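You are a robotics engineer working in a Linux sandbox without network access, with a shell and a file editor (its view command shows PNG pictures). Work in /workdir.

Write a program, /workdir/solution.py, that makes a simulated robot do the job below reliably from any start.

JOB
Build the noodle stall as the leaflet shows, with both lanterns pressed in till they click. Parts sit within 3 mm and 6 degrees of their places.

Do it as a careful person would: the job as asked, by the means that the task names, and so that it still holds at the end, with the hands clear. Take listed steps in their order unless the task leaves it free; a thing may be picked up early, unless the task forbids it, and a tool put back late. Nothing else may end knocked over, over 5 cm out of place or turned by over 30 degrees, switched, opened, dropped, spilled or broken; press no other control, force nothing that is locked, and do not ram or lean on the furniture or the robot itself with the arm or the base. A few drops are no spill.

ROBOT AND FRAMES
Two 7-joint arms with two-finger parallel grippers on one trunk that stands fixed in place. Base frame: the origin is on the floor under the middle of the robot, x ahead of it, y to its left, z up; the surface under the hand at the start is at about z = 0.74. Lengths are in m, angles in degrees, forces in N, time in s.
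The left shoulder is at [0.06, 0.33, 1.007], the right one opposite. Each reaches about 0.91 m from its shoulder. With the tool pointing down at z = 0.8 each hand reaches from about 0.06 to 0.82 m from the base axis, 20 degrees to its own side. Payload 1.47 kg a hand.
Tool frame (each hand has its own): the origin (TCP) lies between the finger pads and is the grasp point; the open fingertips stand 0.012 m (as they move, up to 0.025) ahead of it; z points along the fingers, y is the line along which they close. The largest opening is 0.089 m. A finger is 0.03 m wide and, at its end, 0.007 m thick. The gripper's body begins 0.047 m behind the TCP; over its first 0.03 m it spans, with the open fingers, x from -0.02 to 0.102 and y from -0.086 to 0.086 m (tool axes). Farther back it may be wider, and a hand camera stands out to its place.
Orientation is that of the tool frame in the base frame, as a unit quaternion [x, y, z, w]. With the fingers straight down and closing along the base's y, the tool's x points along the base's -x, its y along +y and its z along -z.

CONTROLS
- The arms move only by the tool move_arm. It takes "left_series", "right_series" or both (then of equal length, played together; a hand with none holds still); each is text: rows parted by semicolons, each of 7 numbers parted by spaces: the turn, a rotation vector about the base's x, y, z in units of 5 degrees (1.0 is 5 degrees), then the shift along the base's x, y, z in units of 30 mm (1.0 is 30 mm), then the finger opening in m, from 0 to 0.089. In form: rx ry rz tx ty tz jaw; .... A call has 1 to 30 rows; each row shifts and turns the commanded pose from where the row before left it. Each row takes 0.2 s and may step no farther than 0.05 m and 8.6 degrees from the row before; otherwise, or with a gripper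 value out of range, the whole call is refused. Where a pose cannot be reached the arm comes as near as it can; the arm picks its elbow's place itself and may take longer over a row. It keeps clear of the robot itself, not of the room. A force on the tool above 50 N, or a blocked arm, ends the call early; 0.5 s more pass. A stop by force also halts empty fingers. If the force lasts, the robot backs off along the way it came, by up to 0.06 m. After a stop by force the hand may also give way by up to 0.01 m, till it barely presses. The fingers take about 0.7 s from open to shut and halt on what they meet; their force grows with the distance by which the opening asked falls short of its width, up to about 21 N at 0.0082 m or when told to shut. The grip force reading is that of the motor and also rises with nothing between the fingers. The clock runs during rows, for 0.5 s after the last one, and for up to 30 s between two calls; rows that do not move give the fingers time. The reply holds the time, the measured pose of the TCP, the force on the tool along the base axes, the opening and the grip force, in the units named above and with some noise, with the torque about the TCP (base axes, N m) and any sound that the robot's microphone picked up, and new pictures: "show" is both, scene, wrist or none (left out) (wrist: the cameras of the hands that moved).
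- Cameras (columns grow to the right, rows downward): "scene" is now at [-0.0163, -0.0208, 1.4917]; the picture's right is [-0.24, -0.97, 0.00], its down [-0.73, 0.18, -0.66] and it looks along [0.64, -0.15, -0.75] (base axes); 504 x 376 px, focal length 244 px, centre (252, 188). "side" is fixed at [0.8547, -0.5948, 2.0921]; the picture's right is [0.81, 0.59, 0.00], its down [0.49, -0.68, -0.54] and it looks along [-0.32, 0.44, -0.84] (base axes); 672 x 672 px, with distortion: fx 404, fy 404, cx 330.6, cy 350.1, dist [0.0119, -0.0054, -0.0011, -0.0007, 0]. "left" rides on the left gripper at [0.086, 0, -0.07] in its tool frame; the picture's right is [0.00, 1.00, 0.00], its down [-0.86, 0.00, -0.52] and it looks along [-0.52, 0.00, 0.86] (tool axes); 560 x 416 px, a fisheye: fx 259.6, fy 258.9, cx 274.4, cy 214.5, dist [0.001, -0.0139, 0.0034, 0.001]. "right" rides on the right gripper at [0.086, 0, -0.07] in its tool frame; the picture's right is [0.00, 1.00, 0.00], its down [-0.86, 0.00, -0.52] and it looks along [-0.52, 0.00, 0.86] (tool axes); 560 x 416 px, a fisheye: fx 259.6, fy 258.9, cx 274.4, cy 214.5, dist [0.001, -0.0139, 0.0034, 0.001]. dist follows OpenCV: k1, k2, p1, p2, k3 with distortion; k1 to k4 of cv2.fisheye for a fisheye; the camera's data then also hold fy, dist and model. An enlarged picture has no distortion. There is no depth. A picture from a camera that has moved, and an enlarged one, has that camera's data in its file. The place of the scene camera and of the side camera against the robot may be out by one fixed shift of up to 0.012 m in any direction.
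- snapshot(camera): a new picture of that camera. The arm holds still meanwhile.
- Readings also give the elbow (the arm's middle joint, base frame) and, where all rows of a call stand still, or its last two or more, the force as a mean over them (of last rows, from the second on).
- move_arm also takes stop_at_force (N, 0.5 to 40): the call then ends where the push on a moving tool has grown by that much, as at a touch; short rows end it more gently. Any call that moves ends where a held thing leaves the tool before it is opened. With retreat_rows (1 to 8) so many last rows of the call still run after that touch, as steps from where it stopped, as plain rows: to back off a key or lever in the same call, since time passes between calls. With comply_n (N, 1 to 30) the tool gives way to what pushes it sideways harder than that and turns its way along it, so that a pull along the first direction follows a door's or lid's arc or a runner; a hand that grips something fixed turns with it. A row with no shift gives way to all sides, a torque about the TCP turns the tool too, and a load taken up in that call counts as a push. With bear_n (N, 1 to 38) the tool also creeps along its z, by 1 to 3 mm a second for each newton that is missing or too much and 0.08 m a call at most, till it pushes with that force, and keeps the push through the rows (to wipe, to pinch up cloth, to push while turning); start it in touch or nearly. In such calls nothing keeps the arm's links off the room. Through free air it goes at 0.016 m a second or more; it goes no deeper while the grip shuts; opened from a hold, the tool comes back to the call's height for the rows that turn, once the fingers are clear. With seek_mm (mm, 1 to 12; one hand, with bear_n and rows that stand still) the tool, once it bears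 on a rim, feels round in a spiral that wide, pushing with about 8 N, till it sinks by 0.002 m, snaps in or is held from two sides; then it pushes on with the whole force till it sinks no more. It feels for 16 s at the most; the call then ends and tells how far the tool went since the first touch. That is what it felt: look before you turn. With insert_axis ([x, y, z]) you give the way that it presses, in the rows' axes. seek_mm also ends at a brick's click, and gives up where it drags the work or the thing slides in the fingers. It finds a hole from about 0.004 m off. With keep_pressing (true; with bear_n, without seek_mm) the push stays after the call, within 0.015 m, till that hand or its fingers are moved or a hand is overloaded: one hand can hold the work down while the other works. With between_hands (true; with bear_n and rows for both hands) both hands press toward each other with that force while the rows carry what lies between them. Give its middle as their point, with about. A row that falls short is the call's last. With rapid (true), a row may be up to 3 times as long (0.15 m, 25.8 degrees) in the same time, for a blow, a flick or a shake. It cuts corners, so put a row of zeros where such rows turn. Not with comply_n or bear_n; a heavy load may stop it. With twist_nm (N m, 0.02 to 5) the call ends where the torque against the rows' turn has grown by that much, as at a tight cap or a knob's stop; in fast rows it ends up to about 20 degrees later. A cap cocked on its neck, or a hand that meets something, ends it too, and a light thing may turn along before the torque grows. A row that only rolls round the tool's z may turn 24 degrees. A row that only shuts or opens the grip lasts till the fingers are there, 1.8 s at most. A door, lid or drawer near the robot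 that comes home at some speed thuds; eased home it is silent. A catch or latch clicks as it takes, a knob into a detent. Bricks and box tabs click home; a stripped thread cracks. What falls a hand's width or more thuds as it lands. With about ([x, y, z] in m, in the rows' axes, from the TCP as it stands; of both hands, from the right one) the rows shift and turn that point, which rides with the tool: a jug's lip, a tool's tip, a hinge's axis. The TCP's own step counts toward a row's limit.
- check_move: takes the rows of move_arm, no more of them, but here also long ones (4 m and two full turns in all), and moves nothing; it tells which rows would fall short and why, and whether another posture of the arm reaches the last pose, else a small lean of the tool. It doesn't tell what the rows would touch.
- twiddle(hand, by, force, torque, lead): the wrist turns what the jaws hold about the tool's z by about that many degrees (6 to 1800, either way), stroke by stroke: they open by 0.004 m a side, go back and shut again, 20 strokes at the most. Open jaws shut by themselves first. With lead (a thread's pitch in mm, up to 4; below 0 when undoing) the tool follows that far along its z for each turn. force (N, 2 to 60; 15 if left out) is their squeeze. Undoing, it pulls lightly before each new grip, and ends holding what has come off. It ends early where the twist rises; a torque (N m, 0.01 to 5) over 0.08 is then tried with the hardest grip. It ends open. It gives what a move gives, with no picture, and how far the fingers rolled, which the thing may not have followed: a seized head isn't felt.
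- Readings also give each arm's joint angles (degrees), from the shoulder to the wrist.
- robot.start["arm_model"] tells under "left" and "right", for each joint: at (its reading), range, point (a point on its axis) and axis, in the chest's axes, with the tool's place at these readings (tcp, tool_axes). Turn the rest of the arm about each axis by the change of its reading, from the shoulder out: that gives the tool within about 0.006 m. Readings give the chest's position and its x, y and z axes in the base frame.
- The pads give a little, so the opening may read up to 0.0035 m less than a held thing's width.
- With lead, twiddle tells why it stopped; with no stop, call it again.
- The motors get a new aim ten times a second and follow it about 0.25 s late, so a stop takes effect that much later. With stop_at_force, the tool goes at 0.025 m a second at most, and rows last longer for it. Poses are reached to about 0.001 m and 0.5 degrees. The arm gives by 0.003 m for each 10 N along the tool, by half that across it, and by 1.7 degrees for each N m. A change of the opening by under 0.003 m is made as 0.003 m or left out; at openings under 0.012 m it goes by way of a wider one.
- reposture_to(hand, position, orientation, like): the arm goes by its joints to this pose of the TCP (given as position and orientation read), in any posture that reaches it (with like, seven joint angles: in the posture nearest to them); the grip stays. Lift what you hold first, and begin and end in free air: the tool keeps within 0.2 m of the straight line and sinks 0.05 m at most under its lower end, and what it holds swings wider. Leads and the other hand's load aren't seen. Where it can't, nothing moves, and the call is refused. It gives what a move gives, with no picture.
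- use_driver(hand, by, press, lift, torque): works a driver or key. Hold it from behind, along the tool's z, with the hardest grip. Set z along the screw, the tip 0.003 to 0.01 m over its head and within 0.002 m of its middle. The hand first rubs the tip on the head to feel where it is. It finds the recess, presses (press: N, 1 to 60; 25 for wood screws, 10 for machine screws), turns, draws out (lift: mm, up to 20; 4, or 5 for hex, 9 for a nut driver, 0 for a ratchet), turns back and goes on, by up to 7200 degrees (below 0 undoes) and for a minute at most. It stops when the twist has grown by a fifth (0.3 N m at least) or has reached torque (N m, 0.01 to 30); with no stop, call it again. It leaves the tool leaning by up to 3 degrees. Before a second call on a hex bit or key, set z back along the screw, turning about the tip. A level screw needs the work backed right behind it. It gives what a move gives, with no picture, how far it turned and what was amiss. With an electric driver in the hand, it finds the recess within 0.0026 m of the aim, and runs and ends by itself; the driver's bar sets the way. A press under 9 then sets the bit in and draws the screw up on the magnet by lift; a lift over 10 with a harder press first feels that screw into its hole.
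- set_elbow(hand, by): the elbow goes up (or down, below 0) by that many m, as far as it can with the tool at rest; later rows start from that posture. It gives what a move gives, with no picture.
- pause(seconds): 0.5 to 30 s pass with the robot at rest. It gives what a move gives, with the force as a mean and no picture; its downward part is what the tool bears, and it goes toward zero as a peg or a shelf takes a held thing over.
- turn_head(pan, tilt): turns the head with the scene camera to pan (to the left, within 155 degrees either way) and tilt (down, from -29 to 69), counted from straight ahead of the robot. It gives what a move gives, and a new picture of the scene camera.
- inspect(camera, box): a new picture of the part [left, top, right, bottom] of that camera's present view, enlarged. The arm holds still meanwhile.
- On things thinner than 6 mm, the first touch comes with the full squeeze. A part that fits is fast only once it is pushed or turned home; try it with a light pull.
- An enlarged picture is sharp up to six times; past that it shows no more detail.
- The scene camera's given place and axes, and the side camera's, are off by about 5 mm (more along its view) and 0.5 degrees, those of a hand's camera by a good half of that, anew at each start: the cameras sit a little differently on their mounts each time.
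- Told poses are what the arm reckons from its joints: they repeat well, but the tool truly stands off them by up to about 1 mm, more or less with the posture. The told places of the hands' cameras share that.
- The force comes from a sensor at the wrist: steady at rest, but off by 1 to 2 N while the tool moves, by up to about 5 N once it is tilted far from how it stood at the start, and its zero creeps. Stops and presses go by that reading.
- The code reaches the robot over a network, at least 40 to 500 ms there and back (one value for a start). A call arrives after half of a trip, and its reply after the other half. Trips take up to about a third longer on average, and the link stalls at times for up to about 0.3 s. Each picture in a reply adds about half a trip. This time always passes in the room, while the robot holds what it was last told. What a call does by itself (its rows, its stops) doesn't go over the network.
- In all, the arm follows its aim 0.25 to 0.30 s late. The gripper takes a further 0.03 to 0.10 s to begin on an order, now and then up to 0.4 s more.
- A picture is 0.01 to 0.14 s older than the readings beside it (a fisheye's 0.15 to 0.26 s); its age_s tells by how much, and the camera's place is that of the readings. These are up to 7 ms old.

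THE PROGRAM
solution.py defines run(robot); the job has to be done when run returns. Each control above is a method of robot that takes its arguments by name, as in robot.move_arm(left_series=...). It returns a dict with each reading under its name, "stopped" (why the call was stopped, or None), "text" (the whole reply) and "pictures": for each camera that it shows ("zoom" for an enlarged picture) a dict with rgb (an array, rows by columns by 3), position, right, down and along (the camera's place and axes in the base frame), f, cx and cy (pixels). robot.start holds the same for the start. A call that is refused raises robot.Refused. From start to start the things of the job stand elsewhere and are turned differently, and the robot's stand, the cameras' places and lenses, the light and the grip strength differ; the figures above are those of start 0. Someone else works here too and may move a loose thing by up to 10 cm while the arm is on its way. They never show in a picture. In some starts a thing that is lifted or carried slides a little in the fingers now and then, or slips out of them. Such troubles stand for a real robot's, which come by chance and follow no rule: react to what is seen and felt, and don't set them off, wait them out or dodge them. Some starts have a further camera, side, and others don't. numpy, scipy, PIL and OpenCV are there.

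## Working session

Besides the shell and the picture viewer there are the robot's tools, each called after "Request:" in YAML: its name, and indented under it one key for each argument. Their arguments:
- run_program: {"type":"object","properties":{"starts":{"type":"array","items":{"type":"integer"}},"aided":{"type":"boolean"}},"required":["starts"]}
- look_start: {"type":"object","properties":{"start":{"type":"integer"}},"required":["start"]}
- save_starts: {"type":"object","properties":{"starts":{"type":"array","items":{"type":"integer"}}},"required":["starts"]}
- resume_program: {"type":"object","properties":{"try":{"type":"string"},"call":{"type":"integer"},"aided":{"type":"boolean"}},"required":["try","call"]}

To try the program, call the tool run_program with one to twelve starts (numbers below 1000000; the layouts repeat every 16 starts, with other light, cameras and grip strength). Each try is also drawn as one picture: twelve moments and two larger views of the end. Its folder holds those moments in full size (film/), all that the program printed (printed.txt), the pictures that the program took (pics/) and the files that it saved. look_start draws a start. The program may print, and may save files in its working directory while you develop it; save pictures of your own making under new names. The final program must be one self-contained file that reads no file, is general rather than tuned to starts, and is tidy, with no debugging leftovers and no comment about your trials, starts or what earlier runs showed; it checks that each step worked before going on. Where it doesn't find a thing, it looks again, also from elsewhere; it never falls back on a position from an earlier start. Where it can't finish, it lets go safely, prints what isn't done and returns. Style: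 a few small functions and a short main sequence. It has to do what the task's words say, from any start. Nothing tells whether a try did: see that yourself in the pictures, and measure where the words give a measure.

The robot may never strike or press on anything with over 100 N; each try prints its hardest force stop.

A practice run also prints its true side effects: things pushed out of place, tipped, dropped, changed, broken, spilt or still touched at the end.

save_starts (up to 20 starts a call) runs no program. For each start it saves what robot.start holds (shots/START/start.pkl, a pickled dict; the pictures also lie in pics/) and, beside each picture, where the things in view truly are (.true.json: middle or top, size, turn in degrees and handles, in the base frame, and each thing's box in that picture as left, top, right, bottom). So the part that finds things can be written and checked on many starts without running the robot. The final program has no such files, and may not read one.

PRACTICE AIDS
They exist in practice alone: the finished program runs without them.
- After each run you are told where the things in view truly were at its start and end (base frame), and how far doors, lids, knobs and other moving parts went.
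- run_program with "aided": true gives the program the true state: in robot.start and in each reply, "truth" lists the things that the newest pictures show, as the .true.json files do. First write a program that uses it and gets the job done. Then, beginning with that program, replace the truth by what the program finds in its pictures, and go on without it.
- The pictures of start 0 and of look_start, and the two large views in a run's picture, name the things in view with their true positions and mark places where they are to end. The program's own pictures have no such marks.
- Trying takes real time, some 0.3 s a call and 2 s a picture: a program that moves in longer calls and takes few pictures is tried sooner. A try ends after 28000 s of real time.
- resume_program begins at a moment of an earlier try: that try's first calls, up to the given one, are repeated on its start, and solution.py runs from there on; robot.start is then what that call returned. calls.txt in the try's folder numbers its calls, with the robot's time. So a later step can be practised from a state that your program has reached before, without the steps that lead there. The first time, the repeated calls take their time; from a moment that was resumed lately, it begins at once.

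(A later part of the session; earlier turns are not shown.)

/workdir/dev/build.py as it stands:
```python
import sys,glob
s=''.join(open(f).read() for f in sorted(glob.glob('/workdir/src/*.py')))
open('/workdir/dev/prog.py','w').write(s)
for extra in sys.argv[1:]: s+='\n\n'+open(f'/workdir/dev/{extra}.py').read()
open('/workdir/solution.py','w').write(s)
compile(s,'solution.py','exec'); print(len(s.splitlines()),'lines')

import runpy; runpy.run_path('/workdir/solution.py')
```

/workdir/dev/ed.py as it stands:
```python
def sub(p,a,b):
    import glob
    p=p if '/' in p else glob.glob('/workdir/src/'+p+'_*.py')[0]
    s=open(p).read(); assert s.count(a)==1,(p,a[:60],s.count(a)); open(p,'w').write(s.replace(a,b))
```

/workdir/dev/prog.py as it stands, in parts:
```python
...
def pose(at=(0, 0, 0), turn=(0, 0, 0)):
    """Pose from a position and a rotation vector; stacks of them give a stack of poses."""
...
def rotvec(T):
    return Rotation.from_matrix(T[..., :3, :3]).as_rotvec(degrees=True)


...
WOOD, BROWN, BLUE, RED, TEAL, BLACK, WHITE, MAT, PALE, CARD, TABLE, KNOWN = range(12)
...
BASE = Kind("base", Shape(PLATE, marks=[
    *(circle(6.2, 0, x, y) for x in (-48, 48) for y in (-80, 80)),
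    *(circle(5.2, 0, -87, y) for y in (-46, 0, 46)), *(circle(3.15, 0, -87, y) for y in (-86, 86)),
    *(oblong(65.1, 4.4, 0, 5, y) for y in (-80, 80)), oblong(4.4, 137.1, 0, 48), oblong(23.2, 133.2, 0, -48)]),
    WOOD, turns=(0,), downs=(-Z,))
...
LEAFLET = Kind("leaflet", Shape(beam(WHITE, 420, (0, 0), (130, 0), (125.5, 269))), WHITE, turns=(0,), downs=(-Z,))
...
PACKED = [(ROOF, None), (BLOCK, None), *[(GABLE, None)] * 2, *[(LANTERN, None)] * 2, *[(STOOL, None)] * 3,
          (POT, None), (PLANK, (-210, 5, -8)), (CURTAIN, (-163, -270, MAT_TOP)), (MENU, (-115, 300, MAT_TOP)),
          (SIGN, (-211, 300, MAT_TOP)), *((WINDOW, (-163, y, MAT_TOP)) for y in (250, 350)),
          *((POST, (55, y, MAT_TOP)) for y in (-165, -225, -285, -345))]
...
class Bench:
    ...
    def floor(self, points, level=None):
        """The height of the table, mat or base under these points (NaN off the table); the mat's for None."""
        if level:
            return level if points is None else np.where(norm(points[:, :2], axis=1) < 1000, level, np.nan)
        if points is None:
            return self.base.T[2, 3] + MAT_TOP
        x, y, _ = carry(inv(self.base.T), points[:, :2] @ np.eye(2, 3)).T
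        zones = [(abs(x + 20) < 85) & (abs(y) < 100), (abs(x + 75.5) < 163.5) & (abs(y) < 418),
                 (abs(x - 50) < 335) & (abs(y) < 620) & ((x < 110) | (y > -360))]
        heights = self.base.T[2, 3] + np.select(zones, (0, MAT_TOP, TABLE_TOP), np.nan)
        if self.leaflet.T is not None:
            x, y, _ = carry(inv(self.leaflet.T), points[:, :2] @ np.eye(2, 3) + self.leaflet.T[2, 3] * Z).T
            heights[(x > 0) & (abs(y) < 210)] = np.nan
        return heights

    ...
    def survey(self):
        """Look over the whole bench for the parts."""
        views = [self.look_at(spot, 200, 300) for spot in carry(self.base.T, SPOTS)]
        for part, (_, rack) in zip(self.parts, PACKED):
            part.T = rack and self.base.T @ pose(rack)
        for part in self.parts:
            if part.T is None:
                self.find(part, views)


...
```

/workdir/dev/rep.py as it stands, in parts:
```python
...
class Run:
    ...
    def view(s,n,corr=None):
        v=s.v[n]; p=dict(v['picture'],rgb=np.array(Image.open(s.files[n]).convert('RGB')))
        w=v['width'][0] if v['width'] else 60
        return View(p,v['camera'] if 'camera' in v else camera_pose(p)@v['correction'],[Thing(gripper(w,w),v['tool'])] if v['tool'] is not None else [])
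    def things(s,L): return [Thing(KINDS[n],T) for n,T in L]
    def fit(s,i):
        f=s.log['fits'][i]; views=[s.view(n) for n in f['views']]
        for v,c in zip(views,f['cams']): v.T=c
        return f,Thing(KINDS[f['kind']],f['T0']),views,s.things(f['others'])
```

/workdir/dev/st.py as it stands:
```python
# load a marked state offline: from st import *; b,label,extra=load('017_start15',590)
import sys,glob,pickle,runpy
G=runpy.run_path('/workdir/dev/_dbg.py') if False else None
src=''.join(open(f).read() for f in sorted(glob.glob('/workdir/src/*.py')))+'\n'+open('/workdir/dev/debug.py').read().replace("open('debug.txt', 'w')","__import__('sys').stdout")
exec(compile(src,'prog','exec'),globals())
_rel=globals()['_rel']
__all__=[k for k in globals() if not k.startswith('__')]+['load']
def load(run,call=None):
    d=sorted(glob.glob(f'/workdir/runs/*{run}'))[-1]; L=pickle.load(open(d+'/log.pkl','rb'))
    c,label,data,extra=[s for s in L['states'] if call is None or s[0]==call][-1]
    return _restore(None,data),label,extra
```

View /workdir/v.png

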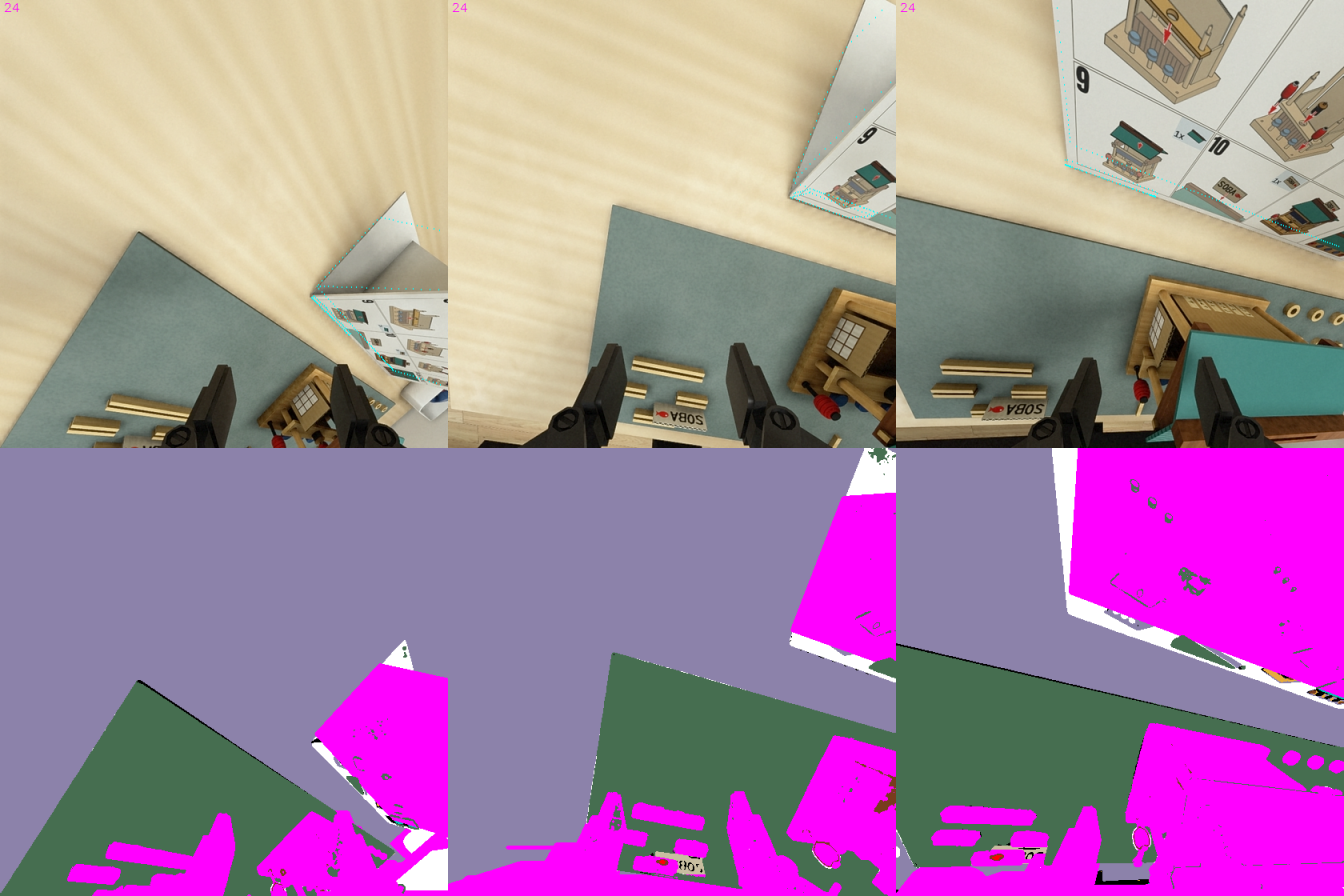

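```bash
cd /workdir/dev; python3 - <<'EOF'
from ed import sub
sub('f',"pale = np.argwhere(names == PALE)","pale = np.argwhere(np.isin(names, (PALE, WHITE)))")
EOF
python3 build.py debug; python3 tf.py 045_start76 1031 24; python3 - <<'EOF'
from rep import *
import os
for d in sorted(glob.glob('/workdir/runs/04[1-5]*')):
    r=Run(d.split('/')[-1])
    if len(r.log['finds'])<9 or len(r.log['finds'][0]['views'])<8: continue
    f=r.log['finds'][9]; views=[r.view(n) for n in f['views']]; others=r.things(f['others']); B=inv(next(o.T for o in others if o.kind is BASE))
    L=next((o for o in others if o.kind is LEAFLET),None)
    if L is None: print(d,'none'); continue
    T0=L.T; rest=[o for o in others if o is not L]
    s=[fit(L,views,rest,sp) for sp in ((12,8,0.5,0,0.5,2),(3,3,0.5,0,1,1))]
    print(d[-11:],(B@T0)[:3,3].round(),rotvec(B@T0).round(1),np.round(s,2),(B@L.T-B@T0)[:3,3].round(),rotvec(L.T@inv(T0)).round(1))
EOF
```

```text
1963 lines
24 [339, 340, 341] ('[-184.9  268.7  -18.2] tilt 0.7 yaw 11.5', np.float64(0.6), array([0.39])) 4s
041_start52 [198. -33. -28.] [ 0.   0.2 13.7] [0.74 0.75] [-17.  -3.  -0.] [0.  1.1 0.3]
041_start53 [173. 103. -27.] [ 0.  -0.  -9.1] [0.75 0.65] [-17.   3.  -1.] [ 0.   2.3 -0.5]
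041_start54 [187.   8. -25.] [ 0.1  0.7 -1.5] [0.67 0.73] [-13.   0.   0.] [-0.   3.1 -0.1]
041_start55 [169. -33. -26.] [ 0.1  0.4 -0.1] [0.67 0.85] [-16.  -1.   1.] [0.  3.3 0.2]
041_start64 [189. -67. -29.] [-0.   0.1  7.3] [0.73 0.73] [-19.  -2.   1.] [-0.   0.2 -0.1]
042_start56 [181.  45. -28.] [ 0.   0.5 11.4] [0.86 0.87] [-17.  -3.  -1.] [0.  1.6 0.8]
042_start57 [159.  21. -29.] [0.1 0.1 2.7] [0.72 0.77] [-16.   1.  -0.] [-0.   2.1 -0.7]
042_start58 [163.  29. -26.] [-0.   0.2 -1.7] [0.6  0.65] [-12.   0.  -0.] [0.  1.8 0.4]
042_start59 [171. 103. -27.] [0.  0.2 1.7] [0.7  0.72] [-16.  -1.  -1.] [0.  1.3 0.4]
042_start60 [170.  -0. -28.] [-0.   0.  -1.6] [0.66 0.64] [-14.  -1.  -1.] [0.  1.2 1.3]
042_start61 [157.  45. -28.] [-0.  -0.2  3. ] [0.65 0.73] [-17.  -0.  -1.] [-0.   2.3 -0.3]
042_start63 [177. -24. -29.] [ 0.   1.3 -0.3] [0.71 0.71] [-6. -1. -0.] [0.  0.3 0.1]
042_start67 [186.  18. -28.] [ 0.   0.1 10.6] [0.76 0.82] [-17.  -2.  -1.] [-0.   1.8 -0. ]
045_start68 [201. -34. -28.] [-0.  -0.5 14.5] [0.7 0.7] [-20.  -1.   0.] [ 0.  -0.2 -0.8]
045_start69 [173. 103. -27.] [ 0.  -0.  -8.9] [0.66 0.6 ] [-17.   2.  -1.] [-0.   1.4 -0.2]
045_start70 [189.   7. -26.] [-0.   0.4 -1.5] [0.71 0.7 ] [-15.   0.   0.] [-0.   3.1 -0.2]
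045_start71 [168. -33. -27.] [ 0.   0.7 -0.6] [0.76 0.76] [-15.  -2.  -1.] [0.  1.4 0.8]
045_start72 [184.  44. -28.] [-0.  -0.4 11.7] [0.8 0.8] [-19.  -3.  -1.] [0.  0.7 0.3]
045_start73 [158.  22. -27.] [-0.   0.4  2.1] [0.72 0.77] [-16.  -2.  -1.] [-0.   2.4 -0.2]
045_start74 [163.  27. -28.] [-0.  -0.2 -1.1] [0.51 0.54] [-14.   1.  -0.] [0.  1.7 0.4]
045_start75 [173. 101. -29.] [ 0.  -0.2  2.2] [0.76 0.78] [-19.  -0.   0.] [-0.   1.3 -0.1]
045_start76 [171.  -1. -29.] [ 0.  -0.2 -0.9] [0.68 0.69] [-15.  -0.  -0.] [0.  0.4 0.4]
045_start77 [158.  45. -29.] [-0.  -0.3  2.7] [0.76 0.77] [-16.  -0.  -1.] [-0.   1.3 -0. ]
045_start78 [136. -17. -28.] [0.  0.3 3. ] [0.62 0.66] [-14.  -0.   2.] [0.  2.6 0.6]
045_start79 [185. -24. -27.] [-0.   0.3 -0. ] [0.81 0.85] [-15.  -1.   0.] [-0.   1.8 -0.3]
```

```bash
cd /workdir/dev; cat ps.py | cut -c1-250
```

```text
# ps.py RUN...: the planner's choices through a whole build, from the state after the survey
import st; from st import *
import time,os
G=choose.__globals__; G['_say']=lambda *a:None
if os.environ.get('NOSKEW'):
    old=G['makeshift_grips']
    @lru_cache(None)
    def mg(kind): return [g for g in old(kind) if not kind.round or abs(g.pose[2,1])<0.05]
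    G['makeshift_grips']=mg
for run in sys.argv[1:]:
    d=sorted(glob.glob(f'/workdir/runs/*{run}'))[-1]; L=pickle.load(open(d+'/log.pkl','rb')); c=[s[0] for s in L['states'] if s[1]=='step'][0]
    b,_,_=load(run,c); out=[]; t=time.time()
    if any(p.T is None for p in b.parts): print(run,'missing parts'); continue
    for kind,goal in unfinished(b):
        for i in range(4):
            try: m,part=choose(b,kind,goal)
            except DeadEnd: out.append(f'{kind.name} DEAD'); break
            if m.final:
                if m.cost>12: out.append(f'{kind.name} {m.cost:.0f}')
                part.T=part.goal=goal; break
            skew=m.grip and part.kind.round and abs(m.grip.pose[2,1])>0.05
            out.append(f"[{part.kind.name} {'drag' if not m.grip else 'relay' if m.relay else 'aside'}{' SKEW' if skew else ''} {m.cost:.0f}]")
            T=m.there@inv(m.here)@part.T
            if m.grip:
                rest=min(part.kind.stages,key=lambda s:angle(s[0][2,:3],T[2,:3]))
                T=raised(T,-3)@inv(rest[0])@rest[1]
            part.T=T
    print(run,f'{time.time()-t:.0f}s',*out,flush=True)
```

```bash
cd /workdir/dev; python3 - <<'EOF'
from ed import sub
sub('f','''        for part, (_, rack) in zip(self.parts, PACKED):''','''        if self.leaflet.T is not None:
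            fit(self.leaflet, views, self.things(self.leaflet), (12, 8, 0.5, 0, 0.5, 2))
        for part, (_, rack) in zip(self.parts, PACKED):''')
sub('/workdir/dev/ps.py',"out=[]; t=time.time()","out=[]; t=time.time(); b.leaflet.T=b.leaflet.T@pose((-float(os.environ.get('SH',0)),0,0),0.7*Y)")
sub('/workdir/dev/ps.py',"except DeadEnd:","except (DeadEnd,Trouble):")
EOF
python3 build.py debug; export OMP_NUM_THREADS=1; time (SH=18 python3 ps.py 045_start78 045_start73 045_start77 045_start74 045_start71 045_start69 045_start70 042_start67 > o1.txt 2>&1 & SH=18 python3 ps.py 045_start68 045_start72 045_start75 045_start76 045_start79 041_start64 039_start65 039_start66 > o2.txt 2>&1; wait); cat o1.txt o2.txt | cut -c1-250
```

```text
1965 lines
045_start78 36s [lantern aside 17]
045_start73 21s [lantern aside 12]
045_start77 30s stool 15 [lantern aside 15]
045_start74 29s [lantern aside 16]
045_start71 65s [stool aside 19] [post aside 26] [stool aside 29] post 13 [lantern aside 16]
045_start69 28s [lantern aside 16]
045_start70 52s stool 17 [pot aside 17] [lantern aside 12] [lantern aside 15]
042_start67 29s [stool aside 18] [lantern aside 14]
045_start68 38s [lantern aside 18] [roof aside 6]
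045_start72 22s lantern 13
045_start75 19s
045_start76 47s stool 25 [pot aside 15] [lantern aside 16]
045_start79 25s [lantern aside 11]
041_start64 40s [post aside 21] [lantern aside 24] [roof aside 8]
039_start65 34s [lantern aside 10] [lantern aside 15]
039_start66 71s [post aside 23] [stool aside 37] [stool aside 11] [post aside 19] [lantern aside 20]
real	4m58.043s
user	9m35.107s
sys	0m7.975s
```

```bash
cd /workdir; rm -rf dev/src_ctx12; cp -r src dev/src_ctx12; python3 dev/build.py debug; awk 'length>120' src/*.py | wc -l
```

```text
1965 lines
0
```

Request:
run_program:
  starts: [80,81,82,83,84,85,86,87,88,89,90,91]

```text
start 80: the program ran to its end; ended at 1515 s after 931 calls; force stops 0; side effects: none; picture: runs/047_start80/film.png
truly, at the start (base frame, m): stall post middle [0.73, -0.322, 0.817], turned -90.0 degrees; stall post middle [0.73, -0.382, 0.817], turned -90.0 degrees; stall post middle [0.73, -0.442, 0.817], turned -90.0 degrees; stall post middle [0.73, -0.502, 0.817], turned -90.0 degrees; peg stool middle [0.672, -0.404, 0.77], turned -91.0 degrees; peg stool middle [0.778, -0.344, 0.761], turned -42.0 degrees; peg stool middle [0.553, -0.587, 0.761], turned -111.0 degrees; menu wall middle [0.56, 0.143, 0.803], turned -90.0 degrees; window wall middle [0.512, 0.193, 0.788], turned -90.0 degrees; window wall middle [0.512, 0.093, 0.788], turned -90.0 degrees; counter block middle [0.541, -0.13, 0.775], turned 89.0 degrees; counter plank middle [0.465, -0.152, 0.762], turned -90.0 degrees; noodle pot middle [0.417, -0.136, 0.755], turned 30.0 degrees; gable beam middle [0.596, -0.364, 0.774], turned 151.0 degrees; gable beam middle [0.448, -0.363, 0.774], turned -26.0 degrees; shop curtain middle [0.512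, -0.427, 0.77], turned -90.0 degrees
truly, at the end (base frame, m): stall post middle [0.627, -0.237, 0.823], turned -52.0 degrees; stall post middle [0.723, -0.077, 0.823], turned -75.0 degrees; stall post middle [0.723, -0.237, 0.823], turned -45.0 degrees; stall post middle [0.627, -0.077, 0.823], turned -60.0 degrees; peg stool middle [0.588, -0.111, 0.776], turned -113.0 degrees; peg stool middle [0.588, -0.203, 0.776], turned -170.0 degrees; peg stool middle [0.588, -0.157, 0.776], turned -68.0 degrees; menu wall middle [0.723, -0.157, 0.809], turned -90.0 degrees; window wall middle [0.68, -0.077, 0.794], turned -180.0 degrees; window wall middle [0.68, -0.237, 0.794], turned 180.0 degrees; counter block middle [0.628, -0.157, 0.781], turned 90.0 degrees; counter plank middle [0.627, -0.157, 0.81], turned -90.0 degrees; noodle pot middle [0.627, -0.157, 0.822], turned -31.0 degrees; gable beam middle [0.676, -0.076, 0.904], turned 90.0 degrees; gable beam middle [0.676, -0.237, 0.904], turned -90.0 degrees; shop curtain middle [0.616, -0.157, 0.876], turned -90.0 degrees
The stall is built.

start 81: the program ran to its end; ended at 1518 s after 918 calls; force stops 0; side effects: none; picture: runs/047_start81/film.png
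truly, at the start (base frame, m): stall post middle [0.63, -0.222, 0.817], turned -90.0 degrees; stall post middle [0.63, -0.282, 0.817], turned -90.0 degrees; stall post middle [0.63, -0.342, 0.817], turned -90.0 degrees; stall post middle [0.63, -0.402, 0.817], turned -90.0 degrees; peg stool middle [0.826, -0.313, 0.761], turned -141.0 degrees; peg stool middle [0.672, -0.193, 0.761], turned -130.0 degrees; peg stool middle [0.457, -0.401, 0.77], turned -97.0 degrees; menu wall middle [0.46, 0.243, 0.803], turned -90.0 degrees; window wall middle [0.412, 0.293, 0.788], turned -90.0 degrees; window wall middle [0.412, 0.193, 0.788], turned -90.0 degrees; counter block middle [0.407, -0.11, 0.775], turned -89.0 degrees; counter plank middle [0.365, -0.052, 0.762], turned -90.0 degrees; noodle pot middle [0.337, -0.343, 0.764], turned -61.0 degrees; gable beam middle [0.503, -0.274, 0.774], turned -175.0 degrees; gable beam middle [0.465, -0.282, 0.774], turned 0.0 degrees; shop curtain middle [0.412, -0.327, 0.77], turned -90.0 degrees
truly, at the end (base frame, m): stall post middle [0.527, 0.024, 0.823], turned -59.0 degrees; stall post middle [0.623, 0.023, 0.823], turned -58.0 degrees; stall post middle [0.527, -0.137, 0.823], turned -59.0 degrees; stall post middle [0.623, -0.137, 0.823], turned -60.0 degrees; peg stool middle [0.488, -0.102, 0.776], turned -9.0 degrees; peg stool middle [0.488, -0.01, 0.776], turned -62.0 degrees; peg stool middle [0.488, -0.056, 0.776], turned -3.0 degrees; menu wall middle [0.623, -0.057, 0.809], turned -90.0 degrees; window wall middle [0.58, 0.024, 0.794], turned 180.0 degrees; window wall middle [0.58, -0.137, 0.794], turned 180.0 degrees; counter block middle [0.528, -0.056, 0.781], turned -90.0 degrees; counter plank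 middle [0.528, -0.056, 0.81], turned -90.0 degrees; noodle pot middle [0.527, -0.056, 0.822], turned 46.0 degrees; gable beam middle [0.576, -0.137, 0.904], turned -90.0 degrees; gable beam middle [0.576, 0.024, 0.904], turned 90.0 degrees; shop curtain middle [0.516, -0.056, 0.876], turned -90.0 degrees
The stall is built.

start 82: the program ran to its end; ended at 1841 s after 991 calls; force stops 0; side effects: none; picture: runs/047_start82/film.png
truly, at the start (base frame, m): stall post middle [0.68, -0.172, 0.817], turned -90.0 degrees; stall post middle [0.68, -0.232, 0.817], turned -90.0 degrees; stall post middle [0.68, -0.292, 0.817], turned -90.0 degrees; stall post middle [0.68, -0.352, 0.817], turned -90.0 degrees; peg stool middle [0.736, -0.25, 0.749], turned 74.0 degrees; peg stool middle [0.807, -0.282, 0.761], turned -1.0 degrees; peg stool middle [0.652, -0.402, 0.77], turned 108.0 degrees; menu wall middle [0.51, 0.293, 0.803], turned -90.0 degrees; window wall middle [0.462, 0.343, 0.788], turned -90.0 degrees; window wall middle [0.462, 0.243, 0.788], turned -90.0 degrees; counter block middle [0.52, 0.123, 0.775], turned -175.0 degrees; counter plank middle [0.415, -0.002, 0.762], turned -90.0 degrees; noodle pot middle [0.422, -0.208, 0.764], turned 81.0 degrees; gable beam middle [0.565, -0.232, 0.774], turned 0.0 degrees; gable beam middle [0.515, -0.194, 0.774], turned 16.0 degrees; shop curtain middle [0.462, -0.277, 0.77], turned -90.0 degrees
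truly, at the end (base frame, m): stall post middle [0.673, 0.073, 0.823], turned -92.0 degrees; stall post middle [0.673, -0.087, 0.823], turned -78.0 degrees; stall post middle [0.577, -0.087, 0.823], turned 103.0 degrees; stall post middle [0.577, 0.073, 0.823], turned -46.0 degrees; peg stool middle [0.538, -0.052, 0.776], turned 109.0 degrees; peg stool middle [0.538, 0.039, 0.776], turned -25.0 degrees; peg stool middle [0.538, -0.007, 0.776], turned -133.0 degrees; menu wall middle [0.673, -0.006, 0.809], turned -90.0 degrees; window wall middle [0.63, 0.073, 0.794], turned -180.0 degrees; window wall middle [0.63, -0.087, 0.794], turned -180.0 degrees; counter block middle [0.577, -0.007, 0.781], turned 90.0 degrees; counter plank middle [0.578, -0.006, 0.81], turned -90.0 degrees; noodle pot middle [0.578, -0.006, 0.822], turned 111.0 degrees; gable beam middle [0.626, -0.087, 0.904], turned 90.0 degrees; gable beam middle [0.626, 0.074, 0.904], turned 90.0 degrees; shop curtain middle [0.566, -0.006, 0.876], turned -90.0 degrees
The stall is built.

start 83: the program ran to its end; ended at 1534 s after 931 calls; force stops 0; side effects: none; picture: runs/047_start83/film.png
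truly, at the start (base frame, m): stall post middle [0.58, -0.222, 0.817], turned -90.0 degrees; stall post middle [0.58, -0.282, 0.817], turned -90.0 degrees; stall post middle [0.58, -0.342, 0.817], turned -90.0 degrees; stall post middle [0.58, -0.402, 0.817], turned -90.0 degrees; peg stool middle [0.521, -0.301, 0.77], turned -50.0 degrees; peg stool middle [0.633, -0.327, 0.761], turned 75.0 degrees; peg stool middle [0.413, -0.498, 0.749], turned 172.0 degrees; menu wall middle [0.41, 0.243, 0.803], turned -90.0 degrees; window wall middle [0.362, 0.293, 0.788], turned -90.0 degrees; window wall middle [0.362, 0.193, 0.788], turned -90.0 degrees; counter block middle [0.374, -0.052, 0.775], turned -90.0 degrees; counter plank middle [0.315, -0.052, 0.762], turned -90.0 degrees; noodle pot middle [0.299, -0.392, 0.764], turned -163.0 degrees; gable beam middle [0.465, -0.282, 0.774], turned 0.0 degrees; gable beam middle [0.32, -0.277, 0.774], turned -5.0 degrees; shop curtain middle [0.362, -0.327, 0.77], turned -90.0 degrees
truly, at the end (base frame, m): stall post middle [0.477, 0.023, 0.823], turned -59.0 degrees; stall post middle [0.573, 0.024, 0.823], turned -58.0 degrees; stall post middle [0.477, -0.137, 0.823], turned -59.0 degrees; stall post middle [0.573, -0.137, 0.823], turned -58.0 degrees; peg stool middle [0.438, -0.011, 0.776], turned 105.0 degrees; peg stool middle [0.438, -0.057, 0.776], turned 53.0 degrees; peg stool middle [0.438, -0.102, 0.776], turned -94.0 degrees; menu wall middle [0.573, -0.057, 0.809], turned -90.0 degrees; window wall middle [0.53, 0.023, 0.794], turned 180.0 degrees; window wall middle [0.529, -0.137, 0.794], turned 180.0 degrees; counter block middle [0.477, -0.056, 0.781], turned -90.0 degrees; counter plank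 middle [0.477, -0.057, 0.81], turned -90.0 degrees; noodle pot middle [0.476, -0.057, 0.822], turned -85.0 degrees; gable beam middle [0.525, 0.024, 0.904], turned 90.0 degrees; gable beam middle [0.526, -0.137, 0.904], turned 90.0 degrees; shop curtain middle [0.466, -0.059, 0.876], turned -89.0 degrees
The stall is built.

start 84: the program ran to its end; ended at 1394 s after 945 calls; force stops 0; side effects: none; picture: runs/047_start84/film.png
truly, at the start (base frame, m): stall post middle [0.68, -0.322, 0.817], turned -90.0 degrees; stall post middle [0.68, -0.382, 0.817], turned -90.0 degrees; stall post middle [0.68, -0.442, 0.817], turned -90.0 degrees; stall post middle [0.68, -0.502, 0.817], turned -90.0 degrees; peg stool middle [0.726, -0.29, 0.761], turned 94.0 degrees; peg stool middle [0.762, -0.483, 0.761], turned 13.0 degrees; peg stool middle [0.603, -0.587, 0.761], turned 53.0 degrees; menu wall middle [0.51, 0.143, 0.803], turned -90.0 degrees; window wall middle [0.462, 0.193, 0.788], turned -90.0 degrees; window wall middle [0.462, 0.093, 0.788], turned -90.0 degrees; counter block middle [0.474, -0.152, 0.775], turned -90.0 degrees; counter plank middle [0.415, -0.152, 0.762], turned -90.0 degrees; noodle pot middle [0.392, -0.276, 0.764], turned -1.0 degrees; gable beam middle [0.565, -0.382, 0.774], turned 0.0 degrees; gable beam middle [0.515, -0.382, 0.774], turned 0.0 degrees; shop curtain middle [0.462, -0.427, 0.77], turned -90.0 degrees
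truly, at the end (base frame, m): stall post middle [0.576, -0.079, 0.823], turned -61.0 degrees; stall post middle [0.673, -0.238, 0.823], turned -76.0 degrees; stall post middle [0.672, -0.078, 0.823], turned -59.0 degrees; stall post middle [0.577, -0.239, 0.823], turned -59.0 degrees; peg stool middle [0.537, -0.113, 0.776], turned 173.0 degrees; peg stool middle [0.537, -0.205, 0.776], turned -85.0 degrees; peg stool middle [0.537, -0.159, 0.776], turned 102.0 degrees; menu wall middle [0.672, -0.157, 0.809], turned -90.0 degrees; window wall middle [0.628, -0.078, 0.794], turned -180.0 degrees; window wall middle [0.63, -0.238, 0.794], turned -180.0 degrees; counter block middle [0.576, -0.158, 0.781], turned -89.0 degrees; counter plank middle [0.577, -0.159, 0.81], turned -90.0 degrees; noodle pot middle [0.578, -0.159, 0.822], turned 29.0 degrees; gable beam middle [0.624, -0.078, 0.904], turned 90.0 degrees; gable beam middle [0.625, -0.238, 0.904], turned 90.0 degrees; shop curtain middle [0.565, -0.159, 0.876], turned -90.0 degrees
Trying again: the roof slipped out of the fingers.
The stall is built.

start 85: the program ran to its end; ended at 1639 s after 1014 calls; force stops 0; side effects: none; picture: runs/047_start85/film.png
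truly, at the start (base frame, m): stall post middle [0.53, -0.372, 0.817], turned -90.0 degrees; stall post middle [0.53, -0.432, 0.817], turned -90.0 degrees; stall post middle [0.53, -0.492, 0.817], turned -90.0 degrees; stall post middle [0.53, -0.552, 0.817], turned -90.0 degrees; peg stool middle [0.489, -0.373, 0.77], turned -19.0 degrees; peg stool middle [0.651, -0.517, 0.761], turned -69.0 degrees; peg stool middle [0.547, -0.62, 0.77], turned -47.0 degrees; menu wall middle [0.36, 0.093, 0.803], turned -90.0 degrees; window wall middle [0.312, 0.143, 0.788], turned -90.0 degrees; window wall middle [0.312, 0.043, 0.788], turned -90.0 degrees; counter block middle [0.324, -0.202, 0.775], turned -90.0 degrees; counter plank middle [0.265, -0.202, 0.762], turned -90.0 degrees; noodle pot middle [0.274, -0.421, 0.764], turned 101.0 degrees; gable beam middle [0.415, -0.432, 0.774], turned 0.0 degrees; gable beam middle [0.365, -0.432, 0.774], turned 0.0 degrees; shop curtain middle [0.312, -0.477, 0.77], turned -90.0 degrees
truly, at the end (base frame, m): stall post middle [0.523, -0.127, 0.823], turned -56.0 degrees; stall post middle [0.427, -0.127, 0.823], turned -46.0 degrees; stall post middle [0.427, -0.287, 0.823], turned -60.0 degrees; stall post middle [0.523, -0.287, 0.823], turned -59.0 degrees; peg stool middle [0.388, -0.253, 0.776], turned -148.0 degrees; peg stool middle [0.388, -0.207, 0.776], turned -147.0 degrees; peg stool middle [0.388, -0.161, 0.776], turned 103.0 degrees; menu wall middle [0.523, -0.208, 0.809], turned -90.0 degrees; window wall middle [0.48, -0.287, 0.794], turned 180.0 degrees; window wall middle [0.48, -0.127, 0.794], turned -180.0 degrees; counter block middle [0.427, -0.207, 0.781], turned -90.0 degrees; counter plank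 middle [0.427, -0.207, 0.81], turned -90.0 degrees; noodle pot middle [0.426, -0.207, 0.822], turned -172.0 degrees; gable beam middle [0.476, -0.127, 0.904], turned 90.0 degrees; gable beam middle [0.476, -0.287, 0.904], turned 90.0 degrees; shop curtain middle [0.416, -0.207, 0.876], turned -90.0 degrees
Trying again: the menu wall slipped out of the fingers.
Trying again: the counter plank slipped out of the fingers.
The stall is built.

start 86: the program ran to its end; ended at 747 s after 379 calls; force stops 0; side effects: stall stool1 on the floor; picture: runs/047_start86/film.png
truly, at the start (base frame, m): stall post middle [0.63, -0.322, 0.817], turned -90.0 degrees; stall post middle [0.63, -0.382, 0.817], turned -90.0 degrees; stall post middle [0.63, -0.442, 0.817], turned -90.0 degrees; stall post middle [0.63, -0.502, 0.817], turned -90.0 degrees; peg stool middle [0.684, -0.387, 0.761], turned -140.0 degrees; peg stool middle [0.685, -0.468, 0.761], turned -40.0 degrees; peg stool middle [0.371, -0.424, 0.77], turned -103.0 degrees; menu wall middle [0.46, 0.143, 0.803], turned -90.0 degrees; window wall middle [0.412, 0.193, 0.788], turned -90.0 degrees; window wall middle [0.412, 0.093, 0.788], turned -90.0 degrees; counter block middle [0.566, 0.042, 0.775], turned -112.0 degrees; counter plank middle [0.365, -0.152, 0.762], turned -90.0 degrees; noodle pot middle [0.31, -0.324, 0.751], turned 85.0 degrees; gable beam middle [0.515, -0.382, 0.774], turned 0.0 degrees; gable beam middle [0.465, -0.382, 0.774], turned 0.0 degrees; shop curtain middle [0.412, -0.427, 0.77], turned -90.0 degrees
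truly, at the end (base frame, m): stall post middle [0.63, -0.322, 0.817], turned -90.0 degrees; stall post middle [0.63, -0.382, 0.817], turned -90.0 degrees; stall post middle [0.63, -0.442, 0.817], turned -90.0 degrees; stall post middle [0.63, -0.502, 0.817], turned -90.0 degrees; peg stool middle [0.488, -0.111, 0.776], turned 27.0 degrees; peg stool middle [0.185, -0.687, 0.009], turned 87.0 degrees; peg stool middle [0.488, -0.157, 0.776], turned -71.0 degrees; menu wall middle [0.46, 0.143, 0.803], turned -90.0 degrees; window wall middle [0.412, 0.193, 0.788], turned -90.0 degrees; window wall middle [0.412, 0.093, 0.788], turned -90.0 degrees; counter block middle [0.527, -0.157, 0.781], turned -90.0 degrees; counter plank middle [0.365, -0.152, 0.762], turned -90.0 degrees; noodle pot middle [0.31, -0.324, 0.751], turned 85.0 degrees; gable beam middle [0.515, -0.382, 0.774], turned 0.0 degrees; gable beam middle [0.465, -0.382, 0.774], turned 0.0 degrees; shop curtain middle [0.412, -0.427, 0.77], turned -90.0 degrees
Trying again: the stool is not to be seen in the hand.
DEADEND the stool is not to be seen
Stopping: the stool is not to be seen.
Not put in: stool, menu wall, window wall, window wall, post, post, post, post, counter plank, pot, lantern, lantern, gable beam, gable beam, curtain, roof, sign.

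start 87: the program ran to its end; ended at 1848 s after 998 calls; force stops 0; side effects: none; picture: runs/047_start87/film.png
truly, at the start (base frame, m): stall post middle [0.68, -0.272, 0.817], turned -90.0 degrees; stall post middle [0.68, -0.332, 0.817], turned -90.0 degrees; stall post middle [0.68, -0.392, 0.817], turned -90.0 degrees; stall post middle [0.68, -0.452, 0.817], turned -90.0 degrees; peg stool middle [0.735, -0.281, 0.753], turned 82.0 degrees; peg stool middle [0.768, -0.408, 0.761], turned 139.0 degrees; peg stool middle [0.666, -0.546, 0.761], turned 54.0 degrees; menu wall middle [0.51, 0.193, 0.803], turned -90.0 degrees; window wall middle [0.462, 0.243, 0.788], turned -90.0 degrees; window wall middle [0.462, 0.143, 0.788], turned -90.0 degrees; counter block middle [0.545, 0.052, 0.775], turned 174.0 degrees; counter plank middle [0.415, -0.102, 0.762], turned -90.0 degrees; noodle pot middle [0.606, -0.251, 0.764], turned 56.0 degrees; gable beam middle [0.565, -0.332, 0.774], turned 0.0 degrees; gable beam middle [0.515, -0.332, 0.774], turned 0.0 degrees; shop curtain middle [0.462, -0.377, 0.77], turned -90.0 degrees
truly, at the end (base frame, m): stall post middle [0.577, -0.187, 0.823], turned -117.0 degrees; stall post middle [0.673, -0.027, 0.823], turned -60.0 degrees; stall post middle [0.577, -0.027, 0.823], turned -58.0 degrees; stall post middle [0.673, -0.187, 0.823], turned -59.0 degrees; peg stool middle [0.538, -0.153, 0.776], turned -114.0 degrees; peg stool middle [0.538, -0.061, 0.776], turned 116.0 degrees; peg stool middle [0.538, -0.107, 0.776], turned 77.0 degrees; menu wall middle [0.671, -0.106, 0.809], turned -90.0 degrees; window wall middle [0.63, -0.027, 0.794], turned 180.0 degrees; window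 wall middle [0.63, -0.187, 0.794], turned 180.0 degrees; counter block middle [0.577, -0.107, 0.781], turned 90.0 degrees; counter plank middle [0.578, -0.107, 0.81], turned -90.0 degrees; noodle pot middle [0.578, -0.107, 0.822], turned 78.0 degrees; gable beam middle [0.626, -0.026, 0.904], turned 90.0 degrees; gable beam middle [0.626, -0.187, 0.904], turned 90.0 degrees; shop curtain middle [0.566, -0.107, 0.876], turned -90.0 degrees
Trying again: the counter plank slipped out of the fingers.
The stall is built.

start 88: the program ran to its end; ended at 1186 s after 849 calls; force stops 0; side effects: none; picture: runs/047_start88/film.png
truly, at the start (base frame, m): stall post middle [0.68, -0.272, 0.817], turned -90.0 degrees; stall post middle [0.68, -0.332, 0.817], turned -90.0 degrees; stall post middle [0.68, -0.392, 0.817], turned -90.0 degrees; stall post middle [0.68, -0.452, 0.817], turned -90.0 degrees; peg stool middle [0.698, -0.237, 0.77], turned 154.0 degrees; peg stool middle [0.808, -0.376, 0.761], turned -135.0 degrees; peg stool middle [0.534, -0.479, 0.77], turned -4.0 degrees; menu wall middle [0.51, 0.193, 0.803], turned -90.0 degrees; window wall middle [0.462, 0.243, 0.788], turned -90.0 degrees; window wall middle [0.462, 0.143, 0.788], turned -90.0 degrees; counter block middle [0.474, -0.102, 0.775], turned -90.0 degrees; counter plank middle [0.415, -0.102, 0.762], turned -90.0 degrees; noodle pot middle [0.414, -0.324, 0.764], turned -139.0 degrees; gable beam middle [0.565, -0.332, 0.774], turned 0.0 degrees; gable beam middle [0.495, -0.263, 0.774], turned 4.0 degrees; shop curtain middle [0.462, -0.377, 0.77], turned -90.0 degrees
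truly, at the end (base frame, m): stall post middle [0.673, -0.027, 0.823], turned -60.0 degrees; stall post middle [0.673, -0.187, 0.823], turned -76.0 degrees; stall post middle [0.578, -0.187, 0.823], turned -76.0 degrees; stall post middle [0.577, -0.026, 0.823], turned -43.0 degrees; peg stool middle [0.538, -0.061, 0.776], turned -166.0 degrees; peg stool middle [0.538, -0.153, 0.776], turned 67.0 degrees; peg stool middle [0.538, -0.107, 0.776], turned 46.0 degrees; menu wall middle [0.673, -0.107, 0.809], turned -90.0 degrees; window wall middle [0.63, -0.027, 0.794], turned -180.0 degrees; window wall middle [0.63, -0.187, 0.794], turned -180.0 degrees; counter block middle [0.577, -0.106, 0.781], turned -90.0 degrees; counter plank middle [0.578, -0.106, 0.81], turned -90.0 degrees; noodle pot middle [0.578, -0.105, 0.822], turned -116.0 degrees; gable beam middle [0.626, -0.026, 0.904], turned 90.0 degrees; gable beam middle [0.625, -0.187, 0.904], turned 90.0 degrees; shop curtain middle [0.566, -0.105, 0.876], turned -90.0 degrees
The stall is built.

start 89: the program ran to its end; ended at 1513 s after 941 calls; force stops 0; side effects: none; picture: runs/047_start89/film.png
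truly, at the start (base frame, m): stall post middle [0.63, -0.272, 0.817], turned -90.0 degrees; stall post middle [0.63, -0.332, 0.817], turned -90.0 degrees; stall post middle [0.63, -0.392, 0.817], turned -90.0 degrees; stall post middle [0.63, -0.452, 0.817], turned -90.0 degrees; peg stool middle [0.786, -0.408, 0.761], turned -74.0 degrees; peg stool middle [0.73, -0.346, 0.761], turned 179.0 degrees; peg stool middle [0.565, -0.467, 0.77], turned 93.0 degrees; menu wall middle [0.46, 0.193, 0.803], turned -90.0 degrees; window wall middle [0.412, 0.243, 0.788], turned -90.0 degrees; window wall middle [0.412, 0.143, 0.788], turned -90.0 degrees; counter block middle [0.421, -0.072, 0.775], turned 95.0 degrees; counter plank middle [0.365, -0.102, 0.762], turned -90.0 degrees; noodle pot middle [0.354, -0.424, 0.764], turned 105.0 degrees; gable beam middle [0.515, -0.332, 0.774], turned 0.0 degrees; gable beam middle [0.476, -0.356, 0.774], turned -6.0 degrees; shop curtain middle [0.412, -0.377, 0.77], turned -90.0 degrees
truly, at the end (base frame, m): stall post middle [0.528, -0.187, 0.823], turned -74.0 degrees; stall post middle [0.624, -0.187, 0.823], turned -78.0 degrees; stall post middle [0.623, -0.026, 0.823], turned -59.0 degrees; stall post middle [0.527, -0.027, 0.823], turned -41.0 degrees; peg stool middle [0.488, -0.153, 0.776], turned 158.0 degrees; peg stool middle [0.488, -0.06, 0.776], turned -107.0 degrees; peg stool middle [0.488, -0.107, 0.776], turned 117.0 degrees; menu wall middle [0.621, -0.106, 0.809], turned -90.0 degrees; window wall middle [0.58, -0.027, 0.794], turned 0.0 degrees; window wall middle [0.58, -0.187, 0.794], turned -180.0 degrees; counter block middle [0.528, -0.107, 0.781], turned 90.0 degrees; counter plank middle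 [0.528, -0.106, 0.81], turned -90.0 degrees; noodle pot middle [0.528, -0.106, 0.822], turned 178.0 degrees; gable beam middle [0.576, -0.187, 0.904], turned 90.0 degrees; gable beam middle [0.576, -0.026, 0.904], turned 90.0 degrees; shop curtain middle [0.516, -0.106, 0.876], turned -90.0 degrees
Trying again: the window wall slipped out of the fingers.
Trying again: the post slipped out of the fingers.
The stall is built.

start 90: the program ran to its end; ended at 1878 s after 941 calls; force stops 0; side effects: none; picture: runs/047_start90/film.png
truly, at the start (base frame, m): stall post middle [0.53, -0.372, 0.817], turned -90.0 degrees; stall post middle [0.53, -0.432, 0.817], turned -90.0 degrees; stall post middle [0.53, -0.492, 0.817], turned -90.0 degrees; stall post middle [0.53, -0.552, 0.817], turned -90.0 degrees; peg stool middle [0.643, -0.445, 0.761], turned 157.0 degrees; peg stool middle [0.562, -0.393, 0.77], turned 3.0 degrees; peg stool middle [0.416, -0.504, 0.77], turned -5.0 degrees; menu wall middle [0.36, 0.093, 0.803], turned -90.0 degrees; window wall middle [0.312, 0.143, 0.788], turned -90.0 degrees; window wall middle [0.312, 0.043, 0.788], turned -90.0 degrees; counter block middle [0.324, -0.202, 0.775], turned -90.0 degrees; counter plank middle [0.265, -0.202, 0.762], turned -90.0 degrees; noodle pot middle [0.269, -0.444, 0.764], turned -59.0 degrees; gable beam middle [0.425, -0.399, 0.774], turned 154.0 degrees; gable beam middle [0.351, -0.455, 0.774], turned 169.0 degrees; shop curtain middle [0.312, -0.477, 0.77], turned -90.0 degrees
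truly, at the end (base frame, m): stall post middle [0.427, -0.287, 0.823], turned -74.0 degrees; stall post middle [0.427, -0.127, 0.823], turned -45.0 degrees; stall post middle [0.523, -0.127, 0.823], turned -44.0 degrees; stall post middle [0.523, -0.287, 0.823], turned -59.0 degrees; peg stool middle [0.387, -0.161, 0.776], turned -94.0 degrees; peg stool middle [0.388, -0.253, 0.776], turned 5.0 degrees; peg stool middle [0.388, -0.207, 0.776], turned 47.0 degrees; menu wall middle [0.523, -0.207, 0.809], turned -90.0 degrees; window wall middle [0.48, -0.287, 0.794], turned -180.0 degrees; window wall middle [0.48, -0.127, 0.794], turned -180.0 degrees; counter block middle [0.427, -0.207, 0.781], turned -90.0 degrees; counter plank middle [0.427, -0.207, 0.81], turned -90.0 degrees; noodle pot middle [0.428, -0.207, 0.822], turned 32.0 degrees; gable beam middle [0.475, -0.127, 0.904], turned -90.0 degrees; gable beam middle [0.476, -0.287, 0.904], turned -90.0 degrees; shop curtain middle [0.416, -0.207, 0.876], turned -90.0 degrees
The stall is built.

start 91: the program ran to its end; ended at 1450 s after 875 calls; force stops 0; side effects: none; picture: runs/047_start91/film.png
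truly, at the start (base frame, m): stall post middle [0.63, -0.372, 0.817], turned -90.0 degrees; stall post middle [0.63, -0.432, 0.817], turned -90.0 degrees; stall post middle [0.63, -0.492, 0.817], turned -90.0 degrees; stall post middle [0.63, -0.552, 0.817], turned -90.0 degrees; peg stool middle [0.591, -0.348, 0.77], turned -115.0 degrees; peg stool middle [0.676, -0.38, 0.761], turned -78.0 degrees; peg stool middle [0.523, -0.546, 0.77], turned 140.0 degrees; menu wall middle [0.46, 0.093, 0.803], turned -90.0 degrees; window wall middle [0.412, 0.143, 0.788], turned -90.0 degrees; window wall middle [0.412, 0.043, 0.788], turned -90.0 degrees; counter block middle [0.424, -0.202, 0.775], turned -90.0 degrees; counter plank middle [0.365, -0.202, 0.762], turned -90.0 degrees; noodle pot middle [0.371, -0.443, 0.764], turned -106.0 degrees; gable beam middle [0.515, -0.432, 0.774], turned 0.0 degrees; gable beam middle [0.465, -0.432, 0.774], turned 0.0 degrees; shop curtain middle [0.412, -0.477, 0.77], turned -90.0 degrees
truly, at the end (base frame, m): stall post middle [0.623, -0.287, 0.823], turned -77.0 degrees; stall post middle [0.623, -0.127, 0.823], turned -60.0 degrees; stall post middle [0.527, -0.287, 0.823], turned -75.0 degrees; stall post middle [0.527, -0.127, 0.823], turned -48.0 degrees; peg stool middle [0.488, -0.16, 0.776], turned -138.0 degrees; peg stool middle [0.488, -0.252, 0.776], turned -66.0 degrees; peg stool middle [0.488, -0.207, 0.776], turned -174.0 degrees; menu wall middle [0.623, -0.207, 0.809], turned -90.0 degrees; window wall middle [0.58, -0.127, 0.794], turned 180.0 degrees; window wall middle [0.579, -0.287, 0.794], turned 180.0 degrees; counter block middle [0.527, -0.207, 0.781], turned -90.0 degrees; counter plank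 middle [0.527, -0.206, 0.81], turned -90.0 degrees; noodle pot middle [0.527, -0.206, 0.822], turned -33.0 degrees; gable beam middle [0.575, -0.127, 0.904], turned 90.0 degrees; gable beam middle [0.575, -0.287, 0.904], turned 90.0 degrees; shop curtain middle [0.515, -0.207, 0.876], turned -90.0 degrees
The stall is built.
```

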